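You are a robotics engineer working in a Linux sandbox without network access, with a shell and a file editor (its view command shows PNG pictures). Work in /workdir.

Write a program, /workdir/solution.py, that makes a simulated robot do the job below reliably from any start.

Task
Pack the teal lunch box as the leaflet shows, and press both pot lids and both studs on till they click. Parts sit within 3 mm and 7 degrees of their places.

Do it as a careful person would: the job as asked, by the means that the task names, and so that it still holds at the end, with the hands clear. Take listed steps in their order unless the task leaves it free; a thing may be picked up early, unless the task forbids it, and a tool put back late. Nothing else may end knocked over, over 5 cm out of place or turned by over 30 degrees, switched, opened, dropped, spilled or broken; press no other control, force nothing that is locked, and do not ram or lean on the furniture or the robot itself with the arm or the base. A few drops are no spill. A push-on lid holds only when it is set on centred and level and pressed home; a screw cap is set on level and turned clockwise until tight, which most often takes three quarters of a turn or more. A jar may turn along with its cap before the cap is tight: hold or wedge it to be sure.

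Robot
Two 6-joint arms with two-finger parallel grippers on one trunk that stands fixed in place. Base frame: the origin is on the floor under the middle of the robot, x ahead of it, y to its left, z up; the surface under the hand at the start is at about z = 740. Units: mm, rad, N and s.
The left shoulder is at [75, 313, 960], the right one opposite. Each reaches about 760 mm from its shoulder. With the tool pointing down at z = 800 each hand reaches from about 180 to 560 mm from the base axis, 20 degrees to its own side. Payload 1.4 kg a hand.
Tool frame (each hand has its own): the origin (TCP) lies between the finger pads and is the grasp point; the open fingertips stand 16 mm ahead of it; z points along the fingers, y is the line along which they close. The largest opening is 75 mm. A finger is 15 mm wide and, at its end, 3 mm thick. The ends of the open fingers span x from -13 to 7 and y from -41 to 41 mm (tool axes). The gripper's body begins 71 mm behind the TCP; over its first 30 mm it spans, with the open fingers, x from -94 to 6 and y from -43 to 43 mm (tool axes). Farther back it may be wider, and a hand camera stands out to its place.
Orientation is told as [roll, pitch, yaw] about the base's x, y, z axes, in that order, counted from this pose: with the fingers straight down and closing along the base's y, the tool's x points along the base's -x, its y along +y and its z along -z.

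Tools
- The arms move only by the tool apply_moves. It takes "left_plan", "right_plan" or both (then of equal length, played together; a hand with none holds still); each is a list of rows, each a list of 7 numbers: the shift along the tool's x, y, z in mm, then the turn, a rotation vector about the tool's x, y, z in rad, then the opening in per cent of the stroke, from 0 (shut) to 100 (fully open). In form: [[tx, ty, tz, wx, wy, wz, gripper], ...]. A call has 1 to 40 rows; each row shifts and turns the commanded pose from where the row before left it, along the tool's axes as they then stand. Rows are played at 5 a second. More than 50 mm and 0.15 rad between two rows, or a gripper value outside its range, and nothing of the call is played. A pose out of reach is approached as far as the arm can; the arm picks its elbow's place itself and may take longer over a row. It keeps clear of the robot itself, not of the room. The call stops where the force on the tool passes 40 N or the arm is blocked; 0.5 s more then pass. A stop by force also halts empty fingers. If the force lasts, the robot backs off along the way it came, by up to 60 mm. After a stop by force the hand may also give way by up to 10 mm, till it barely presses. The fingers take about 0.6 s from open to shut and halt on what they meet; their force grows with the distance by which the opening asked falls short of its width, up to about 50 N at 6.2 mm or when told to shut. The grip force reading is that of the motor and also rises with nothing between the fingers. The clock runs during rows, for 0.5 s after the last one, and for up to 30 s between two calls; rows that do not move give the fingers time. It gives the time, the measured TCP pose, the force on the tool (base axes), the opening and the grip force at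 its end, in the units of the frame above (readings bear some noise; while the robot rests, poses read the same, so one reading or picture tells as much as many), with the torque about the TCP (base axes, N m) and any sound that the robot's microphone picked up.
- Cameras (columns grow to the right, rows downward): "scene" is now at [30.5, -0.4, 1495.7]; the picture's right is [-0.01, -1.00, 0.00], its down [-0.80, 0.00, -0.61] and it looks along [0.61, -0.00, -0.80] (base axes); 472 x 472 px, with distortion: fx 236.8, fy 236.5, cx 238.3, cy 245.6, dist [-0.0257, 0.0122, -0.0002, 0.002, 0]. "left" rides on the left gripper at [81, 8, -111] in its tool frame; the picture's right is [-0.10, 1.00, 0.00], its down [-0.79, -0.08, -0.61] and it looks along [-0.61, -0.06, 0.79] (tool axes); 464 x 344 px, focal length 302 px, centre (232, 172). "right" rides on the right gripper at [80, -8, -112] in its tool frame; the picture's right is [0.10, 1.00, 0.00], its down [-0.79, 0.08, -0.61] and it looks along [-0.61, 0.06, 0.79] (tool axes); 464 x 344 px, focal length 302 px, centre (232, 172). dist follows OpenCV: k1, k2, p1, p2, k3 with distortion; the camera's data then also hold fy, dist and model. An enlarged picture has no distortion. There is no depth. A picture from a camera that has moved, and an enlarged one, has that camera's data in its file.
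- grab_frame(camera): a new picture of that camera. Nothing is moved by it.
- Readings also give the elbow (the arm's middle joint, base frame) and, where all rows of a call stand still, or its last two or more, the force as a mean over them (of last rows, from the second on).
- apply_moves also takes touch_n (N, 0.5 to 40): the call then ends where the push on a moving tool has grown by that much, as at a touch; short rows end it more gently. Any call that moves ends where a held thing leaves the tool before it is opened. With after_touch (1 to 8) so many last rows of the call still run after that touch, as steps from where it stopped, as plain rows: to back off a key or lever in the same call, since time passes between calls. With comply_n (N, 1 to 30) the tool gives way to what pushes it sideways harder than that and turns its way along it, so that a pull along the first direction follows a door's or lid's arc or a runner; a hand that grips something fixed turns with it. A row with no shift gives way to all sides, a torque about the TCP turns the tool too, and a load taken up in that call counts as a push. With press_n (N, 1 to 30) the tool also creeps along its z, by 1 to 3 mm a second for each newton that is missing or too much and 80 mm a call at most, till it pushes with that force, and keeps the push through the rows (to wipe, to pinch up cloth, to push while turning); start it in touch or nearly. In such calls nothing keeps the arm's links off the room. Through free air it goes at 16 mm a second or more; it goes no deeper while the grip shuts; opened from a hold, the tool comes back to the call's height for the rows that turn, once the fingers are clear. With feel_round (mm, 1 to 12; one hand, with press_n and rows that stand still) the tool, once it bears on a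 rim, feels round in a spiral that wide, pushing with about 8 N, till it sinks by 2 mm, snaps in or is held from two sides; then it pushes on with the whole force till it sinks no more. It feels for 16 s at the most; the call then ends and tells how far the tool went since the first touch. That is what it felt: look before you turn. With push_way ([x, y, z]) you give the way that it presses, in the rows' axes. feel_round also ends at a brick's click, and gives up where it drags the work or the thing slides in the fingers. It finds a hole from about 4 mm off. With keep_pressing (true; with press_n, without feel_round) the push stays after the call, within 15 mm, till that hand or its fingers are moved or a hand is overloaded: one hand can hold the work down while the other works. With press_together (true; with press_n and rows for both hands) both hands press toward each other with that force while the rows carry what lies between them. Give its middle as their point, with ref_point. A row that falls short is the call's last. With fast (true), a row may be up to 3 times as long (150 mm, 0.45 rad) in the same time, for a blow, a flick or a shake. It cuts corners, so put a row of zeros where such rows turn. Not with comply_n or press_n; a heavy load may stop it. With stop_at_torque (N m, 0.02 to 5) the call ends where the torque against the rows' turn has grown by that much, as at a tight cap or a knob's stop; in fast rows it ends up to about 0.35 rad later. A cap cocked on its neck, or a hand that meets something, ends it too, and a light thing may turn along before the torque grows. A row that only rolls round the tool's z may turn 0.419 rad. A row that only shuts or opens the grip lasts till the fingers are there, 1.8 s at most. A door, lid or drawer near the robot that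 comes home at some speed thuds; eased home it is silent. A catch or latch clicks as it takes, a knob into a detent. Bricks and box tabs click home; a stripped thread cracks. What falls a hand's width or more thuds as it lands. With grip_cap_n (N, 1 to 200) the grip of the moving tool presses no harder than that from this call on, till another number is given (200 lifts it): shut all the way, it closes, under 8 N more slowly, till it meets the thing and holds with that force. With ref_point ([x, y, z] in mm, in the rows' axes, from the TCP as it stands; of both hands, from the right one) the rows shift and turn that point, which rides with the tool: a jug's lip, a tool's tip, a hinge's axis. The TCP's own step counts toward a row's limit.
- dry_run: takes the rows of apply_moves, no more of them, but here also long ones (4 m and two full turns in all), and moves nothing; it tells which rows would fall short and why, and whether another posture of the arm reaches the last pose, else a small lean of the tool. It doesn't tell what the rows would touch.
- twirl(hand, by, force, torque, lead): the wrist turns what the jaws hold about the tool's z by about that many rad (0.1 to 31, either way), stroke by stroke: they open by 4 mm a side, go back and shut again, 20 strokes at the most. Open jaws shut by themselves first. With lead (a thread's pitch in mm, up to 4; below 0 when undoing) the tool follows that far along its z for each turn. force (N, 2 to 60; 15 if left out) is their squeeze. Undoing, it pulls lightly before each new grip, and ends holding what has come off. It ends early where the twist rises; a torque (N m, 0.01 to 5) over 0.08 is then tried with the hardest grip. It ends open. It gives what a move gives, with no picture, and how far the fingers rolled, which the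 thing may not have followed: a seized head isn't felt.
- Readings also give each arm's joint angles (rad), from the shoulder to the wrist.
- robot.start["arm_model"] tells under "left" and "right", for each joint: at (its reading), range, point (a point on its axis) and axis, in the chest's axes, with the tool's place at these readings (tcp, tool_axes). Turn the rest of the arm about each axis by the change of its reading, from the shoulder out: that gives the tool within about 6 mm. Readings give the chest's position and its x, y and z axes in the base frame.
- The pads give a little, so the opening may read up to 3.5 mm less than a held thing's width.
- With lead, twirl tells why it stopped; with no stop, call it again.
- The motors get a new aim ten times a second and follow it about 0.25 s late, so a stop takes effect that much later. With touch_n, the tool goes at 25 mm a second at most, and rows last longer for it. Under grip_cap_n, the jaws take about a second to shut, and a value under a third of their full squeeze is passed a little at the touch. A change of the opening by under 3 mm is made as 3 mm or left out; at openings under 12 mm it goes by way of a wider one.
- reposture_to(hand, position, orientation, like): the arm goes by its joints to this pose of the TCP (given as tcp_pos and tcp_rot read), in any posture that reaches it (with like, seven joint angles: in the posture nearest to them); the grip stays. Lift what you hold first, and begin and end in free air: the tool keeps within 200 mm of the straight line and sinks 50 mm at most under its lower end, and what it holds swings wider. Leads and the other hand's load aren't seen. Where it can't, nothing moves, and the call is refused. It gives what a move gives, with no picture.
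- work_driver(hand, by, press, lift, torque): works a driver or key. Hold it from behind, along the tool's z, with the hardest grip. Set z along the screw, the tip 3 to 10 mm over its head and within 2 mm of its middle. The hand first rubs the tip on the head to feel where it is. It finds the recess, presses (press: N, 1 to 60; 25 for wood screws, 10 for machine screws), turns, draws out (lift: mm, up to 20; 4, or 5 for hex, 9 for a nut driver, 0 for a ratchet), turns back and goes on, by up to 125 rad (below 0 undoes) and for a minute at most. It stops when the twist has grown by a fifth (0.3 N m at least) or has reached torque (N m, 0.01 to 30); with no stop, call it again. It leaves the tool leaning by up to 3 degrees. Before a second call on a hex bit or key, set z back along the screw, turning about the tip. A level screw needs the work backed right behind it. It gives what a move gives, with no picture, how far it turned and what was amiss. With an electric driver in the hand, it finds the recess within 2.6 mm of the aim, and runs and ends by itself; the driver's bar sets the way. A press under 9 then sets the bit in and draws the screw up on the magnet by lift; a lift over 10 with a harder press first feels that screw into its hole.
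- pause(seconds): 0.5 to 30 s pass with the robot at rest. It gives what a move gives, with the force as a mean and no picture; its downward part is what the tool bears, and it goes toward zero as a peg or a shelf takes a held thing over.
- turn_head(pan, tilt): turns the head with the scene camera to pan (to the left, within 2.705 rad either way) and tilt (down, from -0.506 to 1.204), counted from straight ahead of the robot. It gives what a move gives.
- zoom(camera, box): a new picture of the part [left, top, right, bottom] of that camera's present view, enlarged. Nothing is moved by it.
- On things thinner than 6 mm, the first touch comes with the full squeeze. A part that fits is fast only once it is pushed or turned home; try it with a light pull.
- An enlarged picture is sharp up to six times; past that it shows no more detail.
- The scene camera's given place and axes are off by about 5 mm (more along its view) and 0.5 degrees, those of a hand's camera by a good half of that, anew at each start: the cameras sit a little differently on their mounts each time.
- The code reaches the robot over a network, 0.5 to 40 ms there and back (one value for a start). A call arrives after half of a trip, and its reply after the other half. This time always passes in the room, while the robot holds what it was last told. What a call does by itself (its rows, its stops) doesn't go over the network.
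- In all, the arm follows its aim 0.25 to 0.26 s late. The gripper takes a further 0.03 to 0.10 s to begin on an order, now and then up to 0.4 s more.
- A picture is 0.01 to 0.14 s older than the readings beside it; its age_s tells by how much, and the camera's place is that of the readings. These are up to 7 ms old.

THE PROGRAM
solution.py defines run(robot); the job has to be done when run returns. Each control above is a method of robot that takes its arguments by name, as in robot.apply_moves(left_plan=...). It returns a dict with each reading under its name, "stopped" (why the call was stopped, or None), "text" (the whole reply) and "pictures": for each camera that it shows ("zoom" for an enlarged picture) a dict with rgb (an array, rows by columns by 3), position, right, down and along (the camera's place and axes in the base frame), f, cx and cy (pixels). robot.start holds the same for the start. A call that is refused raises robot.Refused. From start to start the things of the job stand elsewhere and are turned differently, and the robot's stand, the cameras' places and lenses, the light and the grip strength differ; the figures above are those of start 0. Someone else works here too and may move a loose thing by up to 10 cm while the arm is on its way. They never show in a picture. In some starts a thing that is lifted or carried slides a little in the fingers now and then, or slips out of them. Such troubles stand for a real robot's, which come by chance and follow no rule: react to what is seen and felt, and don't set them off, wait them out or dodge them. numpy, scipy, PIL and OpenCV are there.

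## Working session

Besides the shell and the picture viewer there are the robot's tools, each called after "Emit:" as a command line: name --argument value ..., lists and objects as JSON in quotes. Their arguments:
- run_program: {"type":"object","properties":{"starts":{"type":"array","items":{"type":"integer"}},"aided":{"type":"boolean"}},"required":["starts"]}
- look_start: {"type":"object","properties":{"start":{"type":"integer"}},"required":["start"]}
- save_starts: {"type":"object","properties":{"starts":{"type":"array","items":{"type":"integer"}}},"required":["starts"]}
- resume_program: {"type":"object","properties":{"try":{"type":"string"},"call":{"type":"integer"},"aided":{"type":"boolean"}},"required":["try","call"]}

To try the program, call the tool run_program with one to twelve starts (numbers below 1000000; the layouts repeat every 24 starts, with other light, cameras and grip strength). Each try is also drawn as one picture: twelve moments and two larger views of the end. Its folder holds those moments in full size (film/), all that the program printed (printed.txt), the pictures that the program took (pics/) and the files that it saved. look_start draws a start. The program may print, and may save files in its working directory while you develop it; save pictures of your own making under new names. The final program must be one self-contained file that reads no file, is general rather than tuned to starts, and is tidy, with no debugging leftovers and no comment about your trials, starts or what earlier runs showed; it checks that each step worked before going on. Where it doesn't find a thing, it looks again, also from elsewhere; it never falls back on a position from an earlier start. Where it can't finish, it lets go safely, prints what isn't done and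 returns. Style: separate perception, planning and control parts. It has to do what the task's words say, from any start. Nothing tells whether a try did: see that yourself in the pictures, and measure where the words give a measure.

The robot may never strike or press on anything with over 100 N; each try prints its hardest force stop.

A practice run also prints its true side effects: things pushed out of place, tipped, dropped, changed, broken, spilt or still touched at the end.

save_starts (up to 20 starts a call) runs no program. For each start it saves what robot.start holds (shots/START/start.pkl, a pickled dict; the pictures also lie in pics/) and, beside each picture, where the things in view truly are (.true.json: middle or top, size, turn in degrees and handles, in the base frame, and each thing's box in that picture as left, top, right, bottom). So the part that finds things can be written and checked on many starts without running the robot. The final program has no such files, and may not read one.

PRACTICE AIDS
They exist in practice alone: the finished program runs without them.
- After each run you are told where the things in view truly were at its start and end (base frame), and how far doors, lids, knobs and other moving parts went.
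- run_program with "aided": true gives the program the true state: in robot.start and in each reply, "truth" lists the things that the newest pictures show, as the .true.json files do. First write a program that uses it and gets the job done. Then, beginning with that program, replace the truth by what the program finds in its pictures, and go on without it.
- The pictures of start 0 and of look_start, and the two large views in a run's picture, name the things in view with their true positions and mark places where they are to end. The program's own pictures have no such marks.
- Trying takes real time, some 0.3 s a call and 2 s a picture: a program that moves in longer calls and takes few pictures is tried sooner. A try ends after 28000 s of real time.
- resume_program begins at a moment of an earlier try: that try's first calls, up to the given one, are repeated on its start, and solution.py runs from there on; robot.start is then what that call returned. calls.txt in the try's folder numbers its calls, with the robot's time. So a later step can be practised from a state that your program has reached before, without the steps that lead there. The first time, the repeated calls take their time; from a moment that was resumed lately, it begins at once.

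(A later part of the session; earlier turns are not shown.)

```bash
cd /workdir && cat src/e_world.py
```

```text
# ----------------------------------------------------------------------------------------------
# Perception: where the things and the cameras are
# ----------------------------------------------------------------------------------------------

def spread_of(shifts, turns):
    """A covariance of nudges from deviations in mm and degrees, each one number or three."""
    return np.diag(np.r_[np.ones(3) * shifts, np.ones(3) * np.radians(turns)] ** 2)


def lever(arm):
    """How a nudge about one point moves a pose that lies at arm from it."""
    A = np.eye(6)
    A[:3, 3:] = np.cross(arm, np.eye(3))
    return A


def slant(T):
    """By how many degrees a pose is off having one of its axes upright."""
    return np.degrees(np.arccos(min(np.abs(T[2, :3]).max(), 1.0)))


LYING_LEVEL = spread_of((5, 5, 0.3), (0.3, 0.3, 8))
LYING_ANYHOW = spread_of((5, 5, 3), 10)
SEATED = spread_of((2, 2, 0.4), (3, 3, 2))
JOGGED = spread_of((1, 1, 0.05), (0.05, 0.05, 0.7))  # what may happen to a thing between two looks
BELIEVED = 0.5  # the least quality of a fit that is taken for the thing


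class Mount:
    """What is known of the errors in a camera's given place: their mean and their covariance."""

    def __init__(self, spread):
        self.state, self.spread, self.given = np.zeros(len(spread)), spread, np.eye(4)

    def camera(self, state):
        return nudged(self.given, state)

    def jacobian(self, state):
        here = self.camera(state)
        return np.array([difference(self.camera(state + 1e-5 * e), here) / 1e-5 for e in np.eye(len(state))]).T


class ArmMount(Mount):
    """How an arm's true pose differs from its readings.

    The state has six numbers each for the joints' zeros, their give under load, the place of the arm's base,
    and a remainder at the tool that changes from place to place.
    """

    REMAINDER = spread_of(0.8, 0.25)

    def __init__(self, hand, eye):
        zeros, give = np.array([0.02, 0.02, 0.03, 0.06, 0.06, 0.06]), np.array([1e-4, 0.001, 0.003, 0.01, 0.015, 1e-4])
        super().__init__(block_diag(np.diag(zeros ** 2), np.diag(give ** 2), spread_of(10, 0.4), self.REMAINDER))
        self.state[:12] = 0, 0.01, -0.03, 0, 0, 0, 0, 0, 0.008, 0.013, 0.048, 0
        self.kinematics, self.eye, self.q = Kinematics(hand), eye, np.zeros(6)  # eye: the camera's pose on the tool
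        self.eye_spread = spread_of(3.0, 0.3)

    def errors(self, state, q):
        return state[:6] + state[6:12] * self.kinematics.torques(q)

    def frame(self, state):
        return nudged(pose(p=self.kinematics.base), state[12:18]) @ pose(p=-self.kinematics.base)

    def tool(self, q, state=None):
        """The tool's true pose when the joints read q."""
        state = self.state if state is None else state
        return nudged(self.frame(state) @ self.kinematics.chain(q + self.errors(state, q))[0], state[18:])

    def joints(self, T):
        """What the joints read when the tool is truly at T."""
        q = self.kinematics.joints(inverse(self.frame(self.state)) @ nudged(T, -self.state[18:]))
        return q - self.errors(self.state, q - self.errors(self.state, q))

    def reading(self, T):
        """The pose that the robot reports when the tool is truly at T."""
        return self.kinematics.chain(self.joints(T))[0]

    def ease(self, poses):
        q = self.kinematics.joints(inverse(self.frame(self.state)) @ poses)
        return np.minimum(self.kinematics.ease(q - self.errors(self.state, HOME)), self.kinematics.ease(q) + 0.4)

    def camera(self, state):
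        return self.tool(self.q, state) @ self.eye

    def jacobian(self, state):
        T, points, axes = self.kinematics.chain(self.q + self.errors(state, self.q))
        eye = apply(T, self.eye[:3, 3])
        joints = np.c_[np.cross(axes, eye - points), axes].T
        return np.hstack([joints, joints * self.kinematics.torques(self.q),
                          lever(eye - self.kinematics.base), lever(eye - T[:3, 3])])

    def arrive(self, q):
        """Take a new posture; the farther it is from the last, the less of the remainder holds."""
        distance, angle = gap(self.tool(q), self.tool(self.q))
        kept = np.exp(-(distance / 150) ** 2 - (angle / 30) ** 2 - 0.005)
        fade = np.r_[np.ones(18), np.full(6, kept)]
        self.q, self.state, self.spread = q, self.state * fade, self.spread * np.outer(fade, fade)
        self.spread[18:, 18:] += (1 - kept ** 2) * self.REMAINDER


@dataclass(eq=False)
class Thing:
    kind: Kind
    pose: np.ndarray = None  # None while its place is not known
    spread: np.ndarray = None
    packed: np.ndarray = None  # its pose in the box, once it is there
    grip: np.ndarray = None  # its pose in the tool, while it is held
    taken: np.ndarray = None  # the same, as it was first known

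    def __str__(self):
        return self.kind.name


@dataclass(eq=False)
class Sighting:
    thing: Thing
    fit: Fit
    camera: np.ndarray  # the camera's pose that the fit took for granted


def reconcile(mount, sightings):
    """The mount's state and spread, and the pose and spread of each sighted thing, that agree best."""
    state, stiffness = mount.state, np.linalg.inv(mount.spread)
    priors = [s.thing.spread + JOGGED for s in sightings]
    for last in (False, False, True):
        camera, J = mount.camera(state), mount.jacobian(state)
        normal, slope, terms = stiffness.copy(), stiffness @ (state - mount.state), []
        for s, prior in zip(sightings, priors):
            seen = camera @ inverse(s.camera) @ s.fit.pose
            ray = seen[:3, 3] - camera[:3, 3]
            slack = prior + spread_of(0.15, 0.15) + np.outer(*[np.r_[0.003 * ray, 0, 0, 0]] * 2)
            gain = np.linalg.inv(np.eye(6) + s.fit.information @ slack)
            B, W = lever(ray) @ J, gain @ s.fit.information
            force = W @ difference(seen, s.thing.pose) + gain @ s.fit.pull
            normal, slope = normal + B.T @ W @ B, slope + B.T @ force
            terms.append((B, W, force, slack))
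        spread = np.linalg.inv(normal)
        step = -spread @ slope
        state, places = state + step, []
        for k, (B, W, force, slack) in enumerate(terms):
            prior, force = priors[k], force + W @ B @ step
            carried = prior @ W @ B
            places.append((nudged(sightings[k].thing.pose, prior @ force),
                           prior - prior @ W @ prior + carried @ spread @ carried.T))
            if force @ slack @ force > 30 and not last:  # too far off to be an error of measurement: it has moved
                priors[k] = prior + LYING_LEVEL
    return state, spread, places


class World:
    """All things of the job, and the means to find them in a picture and to follow them."""

    COUNTS = ((BOX, 1), (FOOD_BOARD, 1), (LID_BOARD, 1), (CLEAR_LID, 1), (ICE_PACK, 1), (DIVIDER, 3),
              (RED_POT, 1), (YELLOW_POT, 1), (RED_LID, 1), (YELLOW_LID, 1), (FLAPJACK, 1), (CUCUMBER, 1),
              (SANDWICH, 2), (CHEESE, 1), (STUD, 2))

    def __init__(self):
        self.things = [Thing(kind) for kind, count in self.COUNTS for _ in range(count)]
        self.box, self.boards, self.fixtures = self.things[0], self.things[1:3], self.things[:3]

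    def all(self, kind):
        return [thing for thing in self.things if thing.kind is kind]

    def known(self, but=None):
        """The things that lie in a known place."""
        return [thing for thing in self.things if thing.pose is not None and thing.grip is None and thing is not but]

    def lost(self):
        return [thing for thing in self.things if thing.pose is None]

    def solids(self, but=None):
        return [item for thing in self.known(but) for item in placed_solids(thing.kind, thing.pose)]

    def ground(self, point, margin=0.0):
        """The height of the table, the board or the box's floor at a point."""
        for thing, height in ((self.box, FLOOR), *((board, BOARD) for board in self.boards)):
            if thing.pose is not None:
                if (np.abs(apply(inverse(thing.pose), point)[:2]) < np.array(thing.kind.size[:2]) / 2 + margin).all():
                    return TABLE + height
        return TABLE

    def follow(self, view, mount, things):
        """Refine the things' places and the camera's from a picture. Gives the fit of each thing."""
        sightings, fits, state, spread = [], {}, mount.state, mount.spread
        for thing in things:
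            view.pose = mount.camera(state)
            A = lever(thing.pose[:3, 3] - view.eye) @ mount.jacobian(state)
            doubt = thing.spread + 4 * JOGGED + A @ spread @ A.T
            tries = int(np.clip(np.sqrt(np.trace(doubt[:3, :3])) - 3, 2, 40))
            fits[thing] = best_fit(view, thing.kind, thing.pose, doubt, self.solids(but=thing), tries)
            if fits[thing].quality > BELIEVED:
                sightings.append(Sighting(thing, fits[thing], view.pose))
                state, spread, places = reconcile(mount, sightings)
        if sightings:
            mount.state, mount.spread = state, spread
            for sighting, place in zip(sightings, places):
                sighting.thing.pose, sighting.thing.spread = place
            self.carry_packed([sighting.thing for sighting in sightings])
        view.pose = mount.camera(state)
        return fits

    def carry_packed(self, sighted=()):
        """Keep what is packed in its place in the box."""
        for thing in self.things:
            if thing.packed is not None and self.box.pose is not None:
                if thing in sighted:
                    thing.packed = inverse(self.box.pose) @ thing.pose
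                thing.pose = self.box.pose @ thing.packed

    def search(self, view, things, doubt=np.zeros((6, 6))):
        """Look all over a picture for those of the things that are lost; the clearest are settled first."""
        size = view.rgb.shape[1::-1]
        spots = view.at_level(np.mgrid[3:size[0]:6, 3:size[1]:6].T, TABLE + 15)
        hidden = (first_met(view, view.screens, spots.reshape(-1, 3))[1] < 1).reshape(spots.shape[:2])
        masks = [cv2.resize(np.float32(mask), size) > 0.5 for mask in (self.on_table(spots, 40), hidden)]
        guesses = {}
        for needed in (0.8, 0.62, BELIEVED):
            for thing in things:
                if thing.pose is None:
                    if thing.kind not in guesses:
                        guesses[thing.kind] = self.guesses(view, thing, *masks)
                    self.seek(view, thing, guesses[thing.kind], needed, doubt)
        self.carry_packed()

    def guesses(self, view, thing, region, hidden):
        """Poses worth trying for a lost thing, each with its spread."""
        for other in self.known():
            if other not in self.fixtures or thing in self.fixtures:
                hidden = hidden | (silhouette(view, other.kind, other.pose, region.shape) > 0)
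        evidence = np.where(hidden, 0.4, region * likeness(cv2.GaussianBlur(view.rgb, (0, 0), 0.7), thing.kind.colours))
        ground = (lambda _: TABLE) if thing in self.fixtures else self.ground
        found = [(T, LYING_LEVEL) for _, T in likely_poses(view, thing.kind, np.float32(evidence), ground)
                 if self.on_table(T[:3, 3])]
        return [(board.pose @ seat, SEATED) for board in self.boards if board.pose is not None
                for meant, seat in board.kind.seats if meant is thing.kind] + found[:4 + 6 * len(self.all(thing.kind))]

    def seek(self, view, thing, guesses, needed, doubt):
        kind, others, best, tries = thing.kind, self.solids(), needed, 0 if needed > 0.7 else 4
        for guess, spread in guesses:
            if self.overlaps(kind, guess, True):
                continue
            fit = best_fit(view, kind, guess, spread + doubt, others, tries)
            score = fit.quality + 0.25 * (spread is SEATED and fit.quality > 0.45)
            steps = [self.ground(guess[:3, 3], way * kind.radius) for way in (-1, 1)]
            if thing not in self.fixtures and spread is LYING_LEVEL and 0.15 < fit.quality < 0.95:
                askew = best_fit(view, kind, kind.standing(guess, np.mean(steps)), LYING_ANYHOW + doubt, others, tries)
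                handicap = 0.05 if steps[0] < steps[1] and slant(askew.pose) > 5 else 0.25
                if askew.quality - handicap > score or self.overlaps(kind, fit.pose, False):
                    fit, spread, score = askew, LYING_ANYHOW, askew.quality - 0.03
                    fit.pose = self.grounded(kind, fit.pose, view.eye)
            if score > best and not self.overlaps(kind, fit.pose, spread is not LYING_LEVEL):
                best, thing.pose = score, fit.pose
                thing.spread = np.linalg.inv(np.linalg.inv(spread) + 0.05 * fit.information)
            if best > 0.92 and thing not in self.fixtures:
                break

    def grounded(self, kind, T, eye):
        """T moved along the line of sight till the thing's lowest corner rests on what is under it."""
        lowest, ray = min(apply(T, kind.corners), key=lambda corner: corner[2]), unit(T[:3, 3] - eye)
        return shift(*ray * np.clip((self.ground(lowest, -2.0) - lowest[2]) / ray[2], -12, 12)) @ T

    def on_table(self, points, margin=0.0):
        middle, half = (50.0, 680.0) if self.box.pose is None else (self.box.pose[1, 3], 600.0)
        return (np.abs(points[..., 0] - 440) < 310 + margin) & (np.abs(points[..., 1] - middle) < half + margin)

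    def overlaps(self, kind, T, but_boards):
        """Whether a thing in that pose would be well inside another."""
        middle = kind.corners.mean(axis=0)
        core = apply(T, middle + np.vstack([share * (kind.corners - middle) for share in (0, 0.4, 0.75)]))
        return any(solid.distance(apply(inverse(other.pose), core)).min() < -1.0 for other in self.known()
                   if not (but_boards and other in self.boards) for solid, _ in other.kind.solids)


def table_tint(rgb):
    """The colour of the table in a picture that shows much of it, or None."""
    pixels = np.float32(rgb[::4, ::4])
    hue, saturation, value = cv2.split(cv2.cvtColor(pixels / 255, cv2.COLOR_RGB2HSV))
    wooden = (hue > 15) & (hue < 46) & (saturation > 0.27) & (saturation < 0.68) & (value > 0.3)
    return np.median(pixels[wooden], axis=0) if wooden.mean() > 0.08 else None


def given_pose(picture):
    R = Rotation.from_matrix(np.array([picture["right"], picture["down"], picture["along"]]).T).as_matrix()
    return pose(R, picture["position"])


def stitch(tiles):
    """One picture from enlarged parts of a camera's view."""
    focal = tiles[0]["f"]
    low = np.min([-np.array([t["cx"], t["cy"]]) / t["f"] for t in tiles], axis=0) * focal
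    high = np.max([(t["rgb"].shape[1::-1] - np.array([t["cx"], t["cy"]])) / t["f"] for t in tiles], axis=0) * focal
    size = tuple(np.int32(high - low))
    total = np.zeros((size[1], size[0], 4), np.float32)
    for tile in tiles:
        scale, (rows, columns) = focal / tile["f"], tile["rgb"].shape[:2]
        weight = np.outer(*(np.minimum(np.arange(n), np.arange(n)[::-1]).clip(0.01, 30) for n in (rows, columns)))
        layer = np.float32(np.dstack([tile["rgb"], np.ones((rows, columns))]) * weight[..., None])
        M = np.c_[np.eye(2) * scale, (0.5 - np.array([tile["cx"], tile["cy"]])) * scale - low - 0.5]
        total += cv2.warpAffine(layer, M, size)
    return {**tiles[0], "rgb": total[..., :3] / (total[..., 3:] + 1e-9), "cx": -low[0], "cy": -low[1]}
```

```bash
cd /workdir && cat src/f_eyes.py src/h_arm.py
```

```text
# ----------------------------------------------------------------------------------------------
# Perception: taking pictures and learning from them
# ----------------------------------------------------------------------------------------------

PINCH = 9.0  # how far ahead of the TCP the pads bear
HELD = spread_of((1.5, 0.6, 1.5), (2, 4, 2))  # about the pads, in the tool's axes
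SLID = spread_of((6, 1, 7), (4, 14, 4))


class Eyes:
    SURVEY_FOCAL = 890.0

    def __init__(self, robot, world):
        self.robot, self.world = robot, world
        self.head = Mount(spread_of((0.01, 0.01, 8), (0.6, 0.6, 0.001)))  # its other errors merely shift the frame
        self.tints = {camera: [] for camera in ("scene", *HANDS)}

    def view(self, camera, picture, mount):
        """A picture with its colours balanced and its camera placed."""
        rgb, tints = picture["rgb"], self.tints[camera]
        tint = table_tint(rgb[:, rgb.shape[1] // 4:-rgb.shape[1] // 4] if camera == "scene" else rgb)
        tints += [] if tint is None else [tint]
        gain = TABLE_TINT / np.median(tints, axis=0) if tints else 1.0
        view = View(np.float32(rgb * gain), picture["f"], np.array([picture["cx"], picture["cy"]]),
                    mount.camera(mount.state))
        view.screen(np.eye(4), [Solid(PLATFORM)])
        return view

    def panorama(self):
        """The whole table in one sharp picture of the scene camera."""
        whole = self.robot.grab_frame(camera="scene")["pictures"]["scene"]
        view = View(whole["rgb"], whole["f"], np.array([whole["cx"], whole["cy"]]), given_pose(whole))
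        pixels, _ = view.project(block((140, 780), (-620, 720), (TABLE, TABLE + 50)))
        side = len(view.rgb)
        low, high, size = pixels.min(axis=0).clip(0), pixels.max(axis=0).clip(0, side), side * view.focal / self.SURVEY_FOCAL
        starts = [np.linspace(a, b - size, int(np.ceil((b - a - 8) / (size - 8)))) for a, b in zip(low, high)]
        boxes = [[int(u), int(v), int(u) + int(size), int(v) + int(size)] for v in starts[1] for u in starts[0]]
        picture = stitch([self.robot.zoom(camera="scene", box=box)["pictures"]["zoom"] for box in boxes])
        self.head.given = given_pose(picture)
        return self.view("scene", picture, self.head)

    def survey(self):
        """Check all places from above, and search for what is lost. The arms must be out of the way."""
        world, view = self.world, self.panorama()
        if not world.known():
            world.search(view, world.fixtures, spread_of((0, 0, 8), 0.6))
            for thing in world.known():
                level = pose(turn_onto(thing.pose[:3, 2], EZ) @ thing.pose[:3, :3], thing.pose[:3, 3])
                thing.pose, thing.spread = thing.kind.standing(level, TABLE), LYING_LEVEL
        loose = [thing for thing in world.known() if thing.packed is None]
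        for thing in loose:
            thing.spread = thing.spread + 2 * JOGGED
        self.recheck(view, world.follow(view, self.head, loose))
        world.search(view, world.things)
        return view

    def look(self, arm, gauge=False):
        """Learn from a hand's picture. Gives the things that it bears out."""
        world, mount = self.world, arm.mount
        picture = self.robot.grab_frame(camera=arm.hand)["pictures"][arm.hand]
        mount.arrive(mount.kinematics.joints(given_pose(picture) @ inverse(arm.given_eye)))
        view = self.view(arm.hand, picture, mount)
        if gauge:
            self.gauge(view, mount)
        tool, seen = view.pose @ inverse(mount.eye), set()
        view.screen(tool, [Solid(piece) for piece in (PALM, *fingers(arm.gape, (0, 2, 4, 6, 8, 10)))])
        if arm.load is not None:
            seen |= {arm.load} if self.follow_load(view, tool, arm.load) else set()
            view.screen(tool @ arm.load.grip, [solid for solid, _ in arm.load.kind.solids])
        fits = world.follow(view, mount, self.in_sight(view))
        seen |= {thing for thing, fit in fits.items() if fit.quality > BELIEVED}
        self.last = view
        return seen

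    def in_sight(self, view):
        """The known things that are near and in a picture, the best landmarks first."""
        def nearness(thing):
            pixels, depth = view.project(apply(thing.pose, thing.kind.corners))
            inside = (depth.min() > 20 and (pixels.max(axis=0) > 20).all()
                      and (pixels.min(axis=0) < np.array(view.rgb.shape[1::-1]) - 20).all())
            return np.linalg.norm(thing.pose[:3, 3] - view.eye) - thing.kind.radius if inside else np.inf

        near = sorted((thing for thing in self.world.known() if nearness(thing) < 300), key=nearness)[:9]
        return sorted(near, key=lambda thing: thing is not self.world.box)

    def gauge(self, view, mount):
        """Refine the camera's place on the tool from the outline of the open fingers."""
        alone = View(view.rgb, view.focal, view.centre, mount.eye)
        alone.screen(np.eye(4), [Solid(piece) for piece in (PALM, *fingers(STROKE, (7, 8, 10)))])
        fit = best_fit(alone, FINGERTIPS, np.eye(4), mount.eye_spread, [], 6)
        if fit.quality > 0.4:
            mount.eye = inverse(fit.pose) @ mount.eye
            mount.eye_spread = np.linalg.inv(np.linalg.inv(mount.eye_spread) + 0.1 * fit.information)
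            view.pose = mount.camera(mount.state)

    def follow_load(self, view, tool, thing):
        """Refine how a thing sits in the fingers. Tells whether it is seen there."""
        expected = tool @ thing.taken
        A = lever(expected[:3, 3] - apply(tool, PINCH * EZ)) @ block_diag(tool[:3, :3], tool[:3, :3])
        fit = best_fit(view, thing.kind, expected, A @ HELD @ A.T, self.world.solids(), 3)
        if fit.quality < 0.7:
            slid = best_fit(view, thing.kind, expected, A @ SLID @ A.T, self.world.solids(), 16)
            if slid.quality > max(fit.quality + 0.12, BELIEVED):
                fit, thing.taken = slid, inverse(tool) @ slid.pose
        if fit.quality > 0.4:
            thing.grip = inverse(tool) @ fit.pose
        return fit.quality > 0.4

    def recheck(self, view, fits):
        """Give up the places of the things that a picture should show clearly but does not."""
        for thing, fit in fits.items():
            if fit.count > 25 and fit.quality < 0.3:
                thing.pose = None


# ----------------------------------------------------------------------------------------------
# Control: one arm
# ----------------------------------------------------------------------------------------------

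class Trouble(Exception):
    """A step went otherwise than planned."""


class Arm:
    """Moves the tool to true poses. Each call starts from the readings, so what the joints lag by is made up."""

    def __init__(self, robot, hand):
        self.robot, self.hand, self.load, self.opening = robot, hand, None, STROKE
        self.note(robot.start)
        self.given_eye = inverse(self.reading) @ given_pose(robot.start["pictures"][hand])
        self.mount = ArmMount(hand, self.given_eye)
        side = 1 if hand == "left" else -1
        self.park = shift(190, 520 * side, 1020) @ spin(EZ, 35 * side) @ pose(DOWN)

    def note(self, reply):
        R = Rotation.from_euler("xyz", reply[self.hand + "_tcp_rot"]).as_matrix()
        self.reading, self.width = pose(R @ DOWN, reply[self.hand + "_tcp_pos"]), reply[self.hand + "_gripper_width"]

    @property
    def pose(self):
        return self.mount.tool(self.mount.kinematics.joints(self.reading))

    @property
    def gape(self):
        """How far the fingers are apart; the pads give a little on what they hold."""
        return self.width + (self.load is not None)

    def play(self, steps, **options):
        """Run steps of the tool at the present opening. Gives the last reply."""
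        rows = [[*map(float, step), float(100 * self.opening / STROKE)] for step in steps]
        for first in range(0, len(rows), 40):
            try:
                reply = self.robot.apply_moves(**{self.hand + "_plan": rows[first:first + 40]}, **options)
            except self.robot.Refused as refusal:
                raise Trouble(f"a move was refused: {refusal}") from refusal
            self.note(reply)
            if reply["stopped"] and not options:
                raise Trouble(f"the {self.hand} arm was stopped: {reply['stopped']}")
        return reply

    def move(self, *stretches, stride=45.0, rest=0):
        """Pass through stretches of poses, each in even rows of at most stride mm."""
        path = [self.reading]
        for stretch in stretches:
            poses = path[-1:] + [self.mount.reading(T) for T in stretch]
            lengths = [max(gap(A, B)[0] / stride, gap(A, B)[1] / 7.5) + 1e-6 for A, B in itertools.pairwise(poses)]
            run = np.r_[0, np.cumsum(lengths)]
            if run[-1] > 0.05 or stretch is stretches[-1]:
                marks = np.linspace(0, run[-1], 1 + int(np.ceil(run[-1])))[1:]
                for index in np.interp(marks, run, np.arange(len(poses))):
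                    before = min(int(index), len(poses) - 2)
                    path.append(between(poses[before], poses[before + 1], index - before))
        steps = [difference(inverse(A) @ B, np.eye(4)) for A, B in itertools.pairwise(path)]
        return self.play(steps + [np.zeros(6)] * rest)

    def miss(self, T):
        """How far the lower end of the load, or else the pads, are from where T has them; height counts half."""
        points = np.array([(x, y * self.gape, PINCH) for x in (-10, 10) for y in (-0.5, 0.5)])
        if self.load is not None:
            points = apply(self.load.grip, self.load.kind.corners)
            heights = apply(T, points)[:, 2]
            points = points[heights < heights.min() + 4]
        return np.linalg.norm((apply(self.pose, points) - apply(T, points)) * (1, 1, 0.5), axis=1).max()

    def settle(self, T, tolerance, stride=25.0):
        """Go straight to a pose, and correct until the readings are within the tolerance."""
        for _ in range(6):
            if self.miss(T) < tolerance:
                break
            self.move([T], stride=stride)

    def open(self, opening):
        self.opening = min(opening, STROKE)
        self.play([np.zeros(6)])

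    def shut(self, squeeze):
        self.opening = 0.0
        self.play([np.zeros(6)], grip_cap_n=squeeze)
        self.play([np.zeros(6)])

    def press(self, force, **options):
        """Bear straight down with a force. Tells whether something clicked."""
        way = [float(x) for x in -self.pose[2, :3]]
        reply = self.play([np.zeros(6)] * 3, press_n=force, push_way=way, **options)
        return "click" in reply["text"].lower()
```

```bash
cd /workdir && cat src/g_plan.py
```

```text
# ----------------------------------------------------------------------------------------------
# Planning: grasps, stopovers, routes and viewpoints
# ----------------------------------------------------------------------------------------------

OPEN_TO_TAKE, OPEN_TO_LEAVE = 8.0, 1.0  # the least room for the fingers beyond the thing's width


def finger_points():
    """Points through both fingers: x, y beyond the opening, z, the side, and how far out in the finger (0 to 1)."""
    points = []
    for z in (16, 13, 10, 6, 2, -2, -6, -10, -15, -21, -28, -35, -42, -50):
        x0, x1, y0, y1 = (np.interp(-z, -FINGER[:, 0], column) for column in FINGER.T[1:])
        for x in np.linspace(x0, x1, 2 + int((x1 - x0) / (4.5 if z > -20 else 12))):
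            points += [(x, side * (y0 + out * (y1 - y0)), z, side, out) for out in (0, 0.5, 1) for side in (-1, 1)]
    return np.float32(points)


def surface_points(corners, spacing):
    """Points all over a convex piece."""
    solid, low, high = Solid(corners), corners.min(axis=0), corners.max(axis=0)
    grid = np.stack(np.meshgrid(*(np.linspace(a, b, 2 + int((b - a) / spacing)) for a, b in zip(low, high))), -1)
    return np.float32(np.vstack([grid[np.abs(solid.distance(grid)) < 0.3 * spacing], corners[::1 + len(corners) // 40]]))


FINGER_POINTS = finger_points()
BODY_POINTS = np.vstack([surface_points(PALM, 22), surface_points(CAMERA, 22), WRIST], dtype=np.float32)


def swept_fingers(widths, openings):
    """For each grip, points through the room that the fingers sweep from the opening to the width."""
    widths, openings = np.float32(widths)[:, None], np.float32(openings)[:, None]
    points = np.tile(FINGER_POINTS[:, :3], (len(widths), 1, 1))
    points[..., 1] += FINGER_POINTS[:, 3] * (widths + FINGER_POINTS[:, 4] * (openings - widths)) / 2
    return points


HAND_POINTS = np.vstack([swept_fingers([0], [STROKE])[0], BODY_POINTS])


def carried(poses, points):
    """The points in each of the poses."""
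    poses = np.float32(poses)
    return points @ poses[:, :3, :3].transpose(0, 2, 1) + poses[:, None, :3, 3]


class Terrain:
    """The height of all that the hand must not touch, on three maps with ever wider margins."""

    MARGINS, CORNER, SHAPE = (0, 3, 8), np.float32([-60, -850]), (1000, 1700)
    FIXED = [block((-60, 166), both(1700), (TABLE, 918)), block((775, 900), both(1700), (TABLE, 1100))] + [
        cylinder(80, (TABLE, 1250), centre=(60, y)) for y in (-300, 300)]  # the robot, and the leaflet at the wall

    def __init__(self, solids=()):
        self.maps = np.full((len(self.MARGINS), *self.SHAPE), TABLE, np.float32)
        pieces = [apply(T, solid.corners) for T, solid, _ in solids] + self.FIXED
        for corners in sorted(pieces, key=lambda piece: piece[:, 2].max()):
            hull, top = cv2.convexHull(np.int32((corners[:, :2] - self.CORNER)[:, ::-1] * 8)), corners[:, 2].max()
            for heights, margin in zip(self.maps, self.MARGINS):
                cv2.fillConvexPoly(heights, hull, float(top), shift=3)
                cv2.polylines(heights, [hull], True, float(top), max(2 * margin - 1, 1), shift=3)

    def clearance(self, points, maps=(-1,)):
        """How far each set of points is above each of those maps."""
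        rows, columns = (np.clip(np.int32(points[..., k] - self.CORNER[k] + 0.5), 0, self.SHAPE[k] - 1) for k in (0, 1))
        cells = rows * self.SHAPE[1] + columns
        return [(points[..., 2] - self.maps[k].take(cells)).min(axis=-1) for k in maps]

    def crowding(self, tools, widths, spare):
        """A cost for tool poses that grows as the hand comes near anything, and is infinite if it touches."""
        swept = swept_fingers(widths, np.minimum(widths + spare, STROKE))
        tight, near, wide = self.clearance(carried(tools, swept), (0, 1, 2))
        body, = self.clearance(carried(tools, BODY_POINTS))
        cost = 0.12 * np.clip(4 - tight, 0, 5) + 1.2 * (near < -0.3) + 0.4 * (wide < -0.3) + 0.04 * np.clip(20 - body, 0, 20)
        return np.where((tight > -0.3) & (body > 4), cost + 2.0 * (wide < -20) * (spare > OPEN_TO_LEAVE), np.inf)


@dataclass(eq=False)
class Grasps:
    """Ways to hold a kind of thing, as the tool's poses in its axes; its symmetries give the rest."""
    poses: np.ndarray
    widths: np.ndarray
    costs: np.ndarray


def pinch_offsets(half):
    """Where the pads may bear on a face that reaches so far from its middle."""
    if half < 12:
        return {0.0} | {way * max(8.5 - half, half - 5) for way in (-1, 1)}
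    offsets = [0, half - 5, half - 10, half - 15] + ([12, 40] if half > 60 else [])
    return {way * offset for offset in offsets for way in (-1, 1)}


@cache
def grasps_of(kind):
    halves, axes, found = np.array(kind.size) / 2, np.eye(3), []
    for closing in {2: (0, 1, 2), 4: (0, 2), ROUND: (0,)}[kind.sides]:
        across = [k for k in range(3) if k != closing]
        offsets = [pinch_offsets(halves[k]) if kind.sides != ROUND or k == 2 else {0.0} for k in across]
        for angle in np.radians(np.arange(0, 360, 7.5)) if kind.size[closing] < STROKE - 6 else ():
            along = np.cos(angle) * axes[across[0]] + np.sin(angle) * axes[across[1]]
            R = np.array([np.cross(axes[closing], along), axes[closing], along]).T
            for pinch in np.array(list(itertools.product(*offsets))) @ axes[across]:
                margins = np.maximum(halves - np.abs(pinch), 0)[across]
                if (pinch * along).max() < 0.01 and (np.count_nonzero(pinch) < 2 or margins.min() > 9):
                    depth = min(margins.min(), 14) + 16 - PINCH
                    found.append((pose(R, pinch) @ shift(0, 0, -PINCH), kind.size[closing], 0.07 * (21 - depth)))
    poses, widths, costs = map(np.array, zip(*found))
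    hand = np.concatenate([swept_fingers(widths + 10, widths + 10)[:, ::3], np.tile(BODY_POINTS, (len(widths), 1, 1))], 1)
    points, free = carried(poses, hand), np.ones(len(poses), bool)
    for solid, _ in kind.solids:
        low, high = solid.corners.min(axis=0) - 1, solid.corners.max(axis=0) + 1
        free &= ~((points > low) & (points < high)).all(axis=2).any(axis=1)
    return Grasps(poses[free], widths[free], costs[free])


def skewed(degrees):
    """Tips the pads against the faces that they take; the thing rights itself in them as it is lifted."""
    return shift(0, 0, PINCH) @ spin(EX, degrees) @ shift(0, 0, -PINCH)


def strain(mount, tools, middle):
    """A cost for tool poses that grows with the lean, the weight's lever and nearness to the arm's limits."""
    cost, down = np.full(len(tools), np.inf), np.flatnonzero(tools[:, 2, 2] < -np.cos(np.radians(58)))
    tools = tools[down]
    ease = np.minimum(mount.ease(tools), mount.ease(raised(tools, 70)) + 0.15)
    arm = np.linalg.norm((tools[:, :2, 3] + PINCH * tools[:, :2, 2] - middle[:2]), axis=1)
    lean = np.arccos(np.clip(-tools[:, 2, 2], 0, 1))
    cost[down] = np.where(ease > 0, 1.5 * (1 - np.minimum(ease, 1)) ** 2 + 0.8 * lean ** 2 + 0.025 * arm, np.inf)
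    return cost


@dataclass(eq=False)
class Leg:
    """One carry: the hand, its pose in the thing's axes, and where the thing is put (None: in its place)."""
    hand: str
    grasp: np.ndarray
    skew: float
    width: float
    stopover: np.ndarray
    cost: float


class Planner:
    LEG_COST = 3.0
    CLEARANCE = 20.0  # under the hand and its load on the way

    def __init__(self, world, mounts):
        self.world, self.mounts = world, mounts

    def terrain(self, but=None):
        return Terrain(self.world.solids(but))

    def rate(self, kind, T, terrain, spare, grasps=None, hands=HANDS, skew=0):
        """For a thing in a pose: the cost of each grasp, by hand, symmetry and grasp."""
        grasps = grasps or grasps_of(kind)
        tools = ((T @ kind.symmetries)[:, None] @ (grasps.poses @ skewed(skew))).reshape(-1, 4, 4)
        costs = np.array([strain(self.mounts[hand], tools, T[:3, 3]) for hand in hands]) + 0.15 * abs(skew)
        widths, useful = np.tile(grasps.widths, len(kind.symmetries)), np.flatnonzero(np.isfinite(costs).any(axis=0))
        for part in np.array_split(useful, 1 + len(useful) // 300):
            costs[:, part] += terrain.crowding(tools[part], widths[part], spare)
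        return costs.reshape(len(hands), len(kind.symmetries), -1)

    def first_leg(self, thing, goal):
        """The first carry of the cheapest way to the goal, with up to two stopovers to change grip or hand."""
        kind, terrain, grasps = thing.kind, self.terrain(but=thing), grasps_of(thing.kind)
        onward, stopovers, skews = self.rate(kind, goal, terrain, OPEN_TO_LEAVE).min(axis=1)[None], [None], []
        taking = []
        for pair in ((0,), (-6, 6), (-12, 12), (-18, 18)):
            if not taking or (np.min(taking, axis=(0, 2)) + onward).min() > self.LEG_COST + pair[1] / 6:
                taking += [self.rate(kind, thing.pose, terrain, OPEN_TO_TAKE, skew=s) + grasps.costs for s in pair]
                skews += pair
        taking = np.array(taking)
        start = taking.min(axis=(0, 2))
        if (start + onward).min() > 2 * self.LEG_COST:
            poses, costs = self.stopovers(kind, terrain)
            stopovers += poses
            if poses:
                flat, base = costs.reshape(len(poses), -1), np.tile(grasps.costs, len(HANDS)) + self.LEG_COST
                rest = (flat + base + onward.ravel()).min(axis=1)
                by_two = (flat + rest[:, None]).min(axis=0)
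                rest = np.minimum(rest, (flat + base + by_two).min(axis=1))
                onward = np.concatenate([onward, costs + rest[:, None, None]])
        total = start + onward
        if not np.isfinite(total.min()):
            return None
        stop, hand, grasp = np.unravel_index(total.argmin(), total.shape)
        skew, symmetry = np.unravel_index(taking[:, hand, :, grasp].argmin(), (len(skews), len(kind.symmetries)))
        return Leg(HANDS[hand], kind.symmetries[symmetry] @ grasps.poses[grasp], skews[skew], grasps.widths[grasp],
                   stopovers[stop], total.min())

    def stopovers(self, kind, terrain, grasps=None, hands=HANDS):
        """Poses on free spots of the table, and the cost of each grasp there by hand."""
        grasps, poses, costs = grasps or grasps_of(kind), [], []
        spots, bare = self.free_spots(terrain, kind.radius), Terrain()
        for rest in kind.rests:
            tools = (rest @ kind.symmetries)[:, None] @ grasps.poses
            symmetry, grasp = np.nonzero(tools[..., 2, 2] < -np.cos(np.radians(58)))
            tools, rest = tools[symmetry, grasp] @ np.eye(4), kind.standing(rest, TABLE)
            crowding = bare.crowding(shift(450, 0, rest[2, 3]) @ tools, grasps.widths[grasp], OPEN_TO_TAKE)
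            tools, grasp, crowding = (a[np.isfinite(crowding)] for a in (tools, grasp, crowding))
            upright_round = kind.sides == ROUND and abs(rest[2, 2]) > 0.5
            for spot, yaw in itertools.product(spots, range(0, 1 if upright_round else 360, 30)):
                T = shift(*spot, 0) @ spin(EZ, yaw)
                placed, cost = raised(T @ tools, rest[2, 3]), np.full((len(hands), len(grasps.costs)), np.inf)
                for row, hand in zip(cost, hands):
                    each = strain(self.mounts[hand], placed, T[:3, 3]) + crowding + 0.1 / kind.steadiness(rest)
                    useful = np.flatnonzero(np.isfinite(each))
                    blocked = terrain.clearance(carried(placed[useful], BODY_POINTS[::3]))[0] < 12
                    np.minimum.at(row, grasp[useful[~blocked]], each[useful[~blocked]])
                poses.append(T @ rest)
                costs.append(cost)
        return poses, np.float32(costs)

    def free_spots(self, terrain, radius):
        """Up to three places on the bare table, apart from each other, with the most room about them."""
        room = cv2.distanceTransform(np.uint8(terrain.maps[-1] < TABLE + 1), cv2.DIST_L2, 3)
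        middle, spots = self.world.box.pose[1, 3], []
        grid = [np.array([x, y]) for x in range(250, 420, 10) for y in np.arange(-380, 381, 10) + middle]

        def worth(spot):
            space = room[tuple(np.int32(spot - Terrain.CORNER))] - radius
            return min(space, 50) - 0.04 * abs(spot[1]) - 0.05 * abs(spot[0] - 330) if space > 8 else -np.inf

        for spot in sorted(grid, key=worth, reverse=True):
            if len(spots) < 3 and worth(spot) > -np.inf and all(np.linalg.norm(spot - s) > 110 for s in spots):
                spots.append(spot)
        return spots

    def put_down(self, hand, thing, width, goal):
        """The turn among a held thing's symmetries in which the hand best brings it to the goal, or None."""
        grasp = Grasps(inverse(thing.grip)[None], np.array([width]), np.zeros(1))
        costs = self.rate(thing.kind, goal, self.terrain(), OPEN_TO_LEAVE, grasp, [hand]).ravel()
        return thing.kind.symmetries[costs.argmin()] if np.isfinite(costs.min()) else None

    def somewhere_safe(self, hand, thing, width):
        """The best free place for a held thing, or None."""
        grasp = Grasps(inverse(thing.grip)[None], np.array([width]), np.zeros(1))
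        poses, costs = self.stopovers(thing.kind, self.terrain(), grasp, [hand])
        return poses[costs.argmin()] if poses and np.isfinite(costs.min()) else None

    def opening(self, tool, width, thing):
        """The widest useful opening of the fingers about a thing that keeps them off its neighbours."""
        openings = np.minimum(width + np.array([22, 18, 14, 11, 8, 6, 4]), STROKE)
        swept = carried(np.tile(tool, (len(openings), 1, 1)), swept_fingers(np.full(len(openings), width), openings))
        tight, near = self.terrain(but=thing).clearance(swept, (0, 1))
        free = np.flatnonzero(near > min(tight[-1], 1.0) - 1.0)
        return openings[free[0] if len(free) else -1]

    def route(self, hand, start, goal, load=None):
        """Stretches of poses that lead low but clear from start to above the goal: up, over by the joints, down."""
        mount, terrain = self.mounts[hand], self.terrain()
        points = [HAND_POINTS]
        if load is not None:
            points += [np.float32(apply(load.grip, surface_points(solid.corners, 10))) for solid, _ in load.kind.solids]
        points = np.vstack(points)

        def lifts(poses):
            return np.maximum(self.CLEARANCE - terrain.clearance(carried(poses, points))[0], 0)

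        first, last = (raised(T, lift) for T, lift in zip((start, goal), lifts(np.array([start, goal]))))
        a, b, best = mount.joints(first), mount.joints(last), None
        shares = np.linspace(0, 1, 3 + int(np.abs(b - a).max() / 0.03))
        for bulge in (0, 0.3, 0.6, 1.0):
            inward = bulge * (HOME - (a + b) / 2) * (0, 1, 1, 1, 1, 0)
            poses = np.array([mount.tool(a + (b - a) * s + 4 * s * (1 - s) * inward) for s in shares])
            poses = poses if load is None else kept_level(mount, poses, shares)
            needed = maximum_filter1d(lifts(poses), 5)
            poses[:, 2, 3] += arch(shares, needed)
            worth = min(mount.ease(poses).min(), -0.1) - needed.max() / 1000 - bulge / 20
            if best is None or worth > best[0]:
                best = worth, poses
            if worth > -0.2:
                break
        return [[best[1][0]], list(best[1]), [last]]

    def viewpoint(self, hand, point, distance, roll=0.0):
        """A tool pose, clear of all things, from which the hand's camera looks at a point; or None."""
        mount, poses, costs = self.mounts[hand], [], []
        for yaw, lean, farther in itertools.product(range(-180, 180, 15), range(-45, 46, 15), (1, 1.25, 1.5)):
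            T = spin(EZ, yaw) @ spin(EY, -lean) @ pose(DOWN)
            sight = unit(T[:3, :3] @ (-0.45, 0, 0.89))
            poses.append(pose(T[:3, :3], point - distance * farther * sight - T[:3, :3] @ mount.eye[:3, 3]))
            costs.append(abs(lean) / 50 + 3 * farther)
        poses = np.array(poses)
        clearance, = self.terrain().clearance(carried(poses, HAND_POINTS))
        eyes = carried(poses, mount.eye[None, :3, 3])[:, 0]
        costs = costs + np.abs(mount.kinematics.joints(poses)[:, 5] - roll)
        costs[(mount.ease(poses) < 0.4) | (clearance < 55) | (eyes[:, 0] < min(point[0], 200))] = np.inf
        return poses[costs.argmin()] if np.isfinite(costs.min()) else None


def arch(xs, heights):
    """The lowest line over the heights that never dips."""
    points = np.c_[np.r_[xs, xs[0], xs[-1]], np.r_[heights, -1, -1]]
    top = np.sort([k for k in ConvexHull(points).vertices if k < len(xs)])
    return np.interp(xs, xs[top], heights[top])


def kept_level(mount, poses, shares):
    """The poses turned so that a load tips no more on the way than it must, if the arm can follow that."""
    level = poses.copy()
    for T, share in zip(level, shares):
        up = unit((1 - share) * poses[0, 2, :3] + share * poses[-1, 2, :3])
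        T[:3, :3] = turn_onto(T[:3, :3] @ up, EZ) @ T[:3, :3]
    return level if mount.ease(level).min() > min(mount.ease(poses).min(), 0.1) - 0.1 else poses
```

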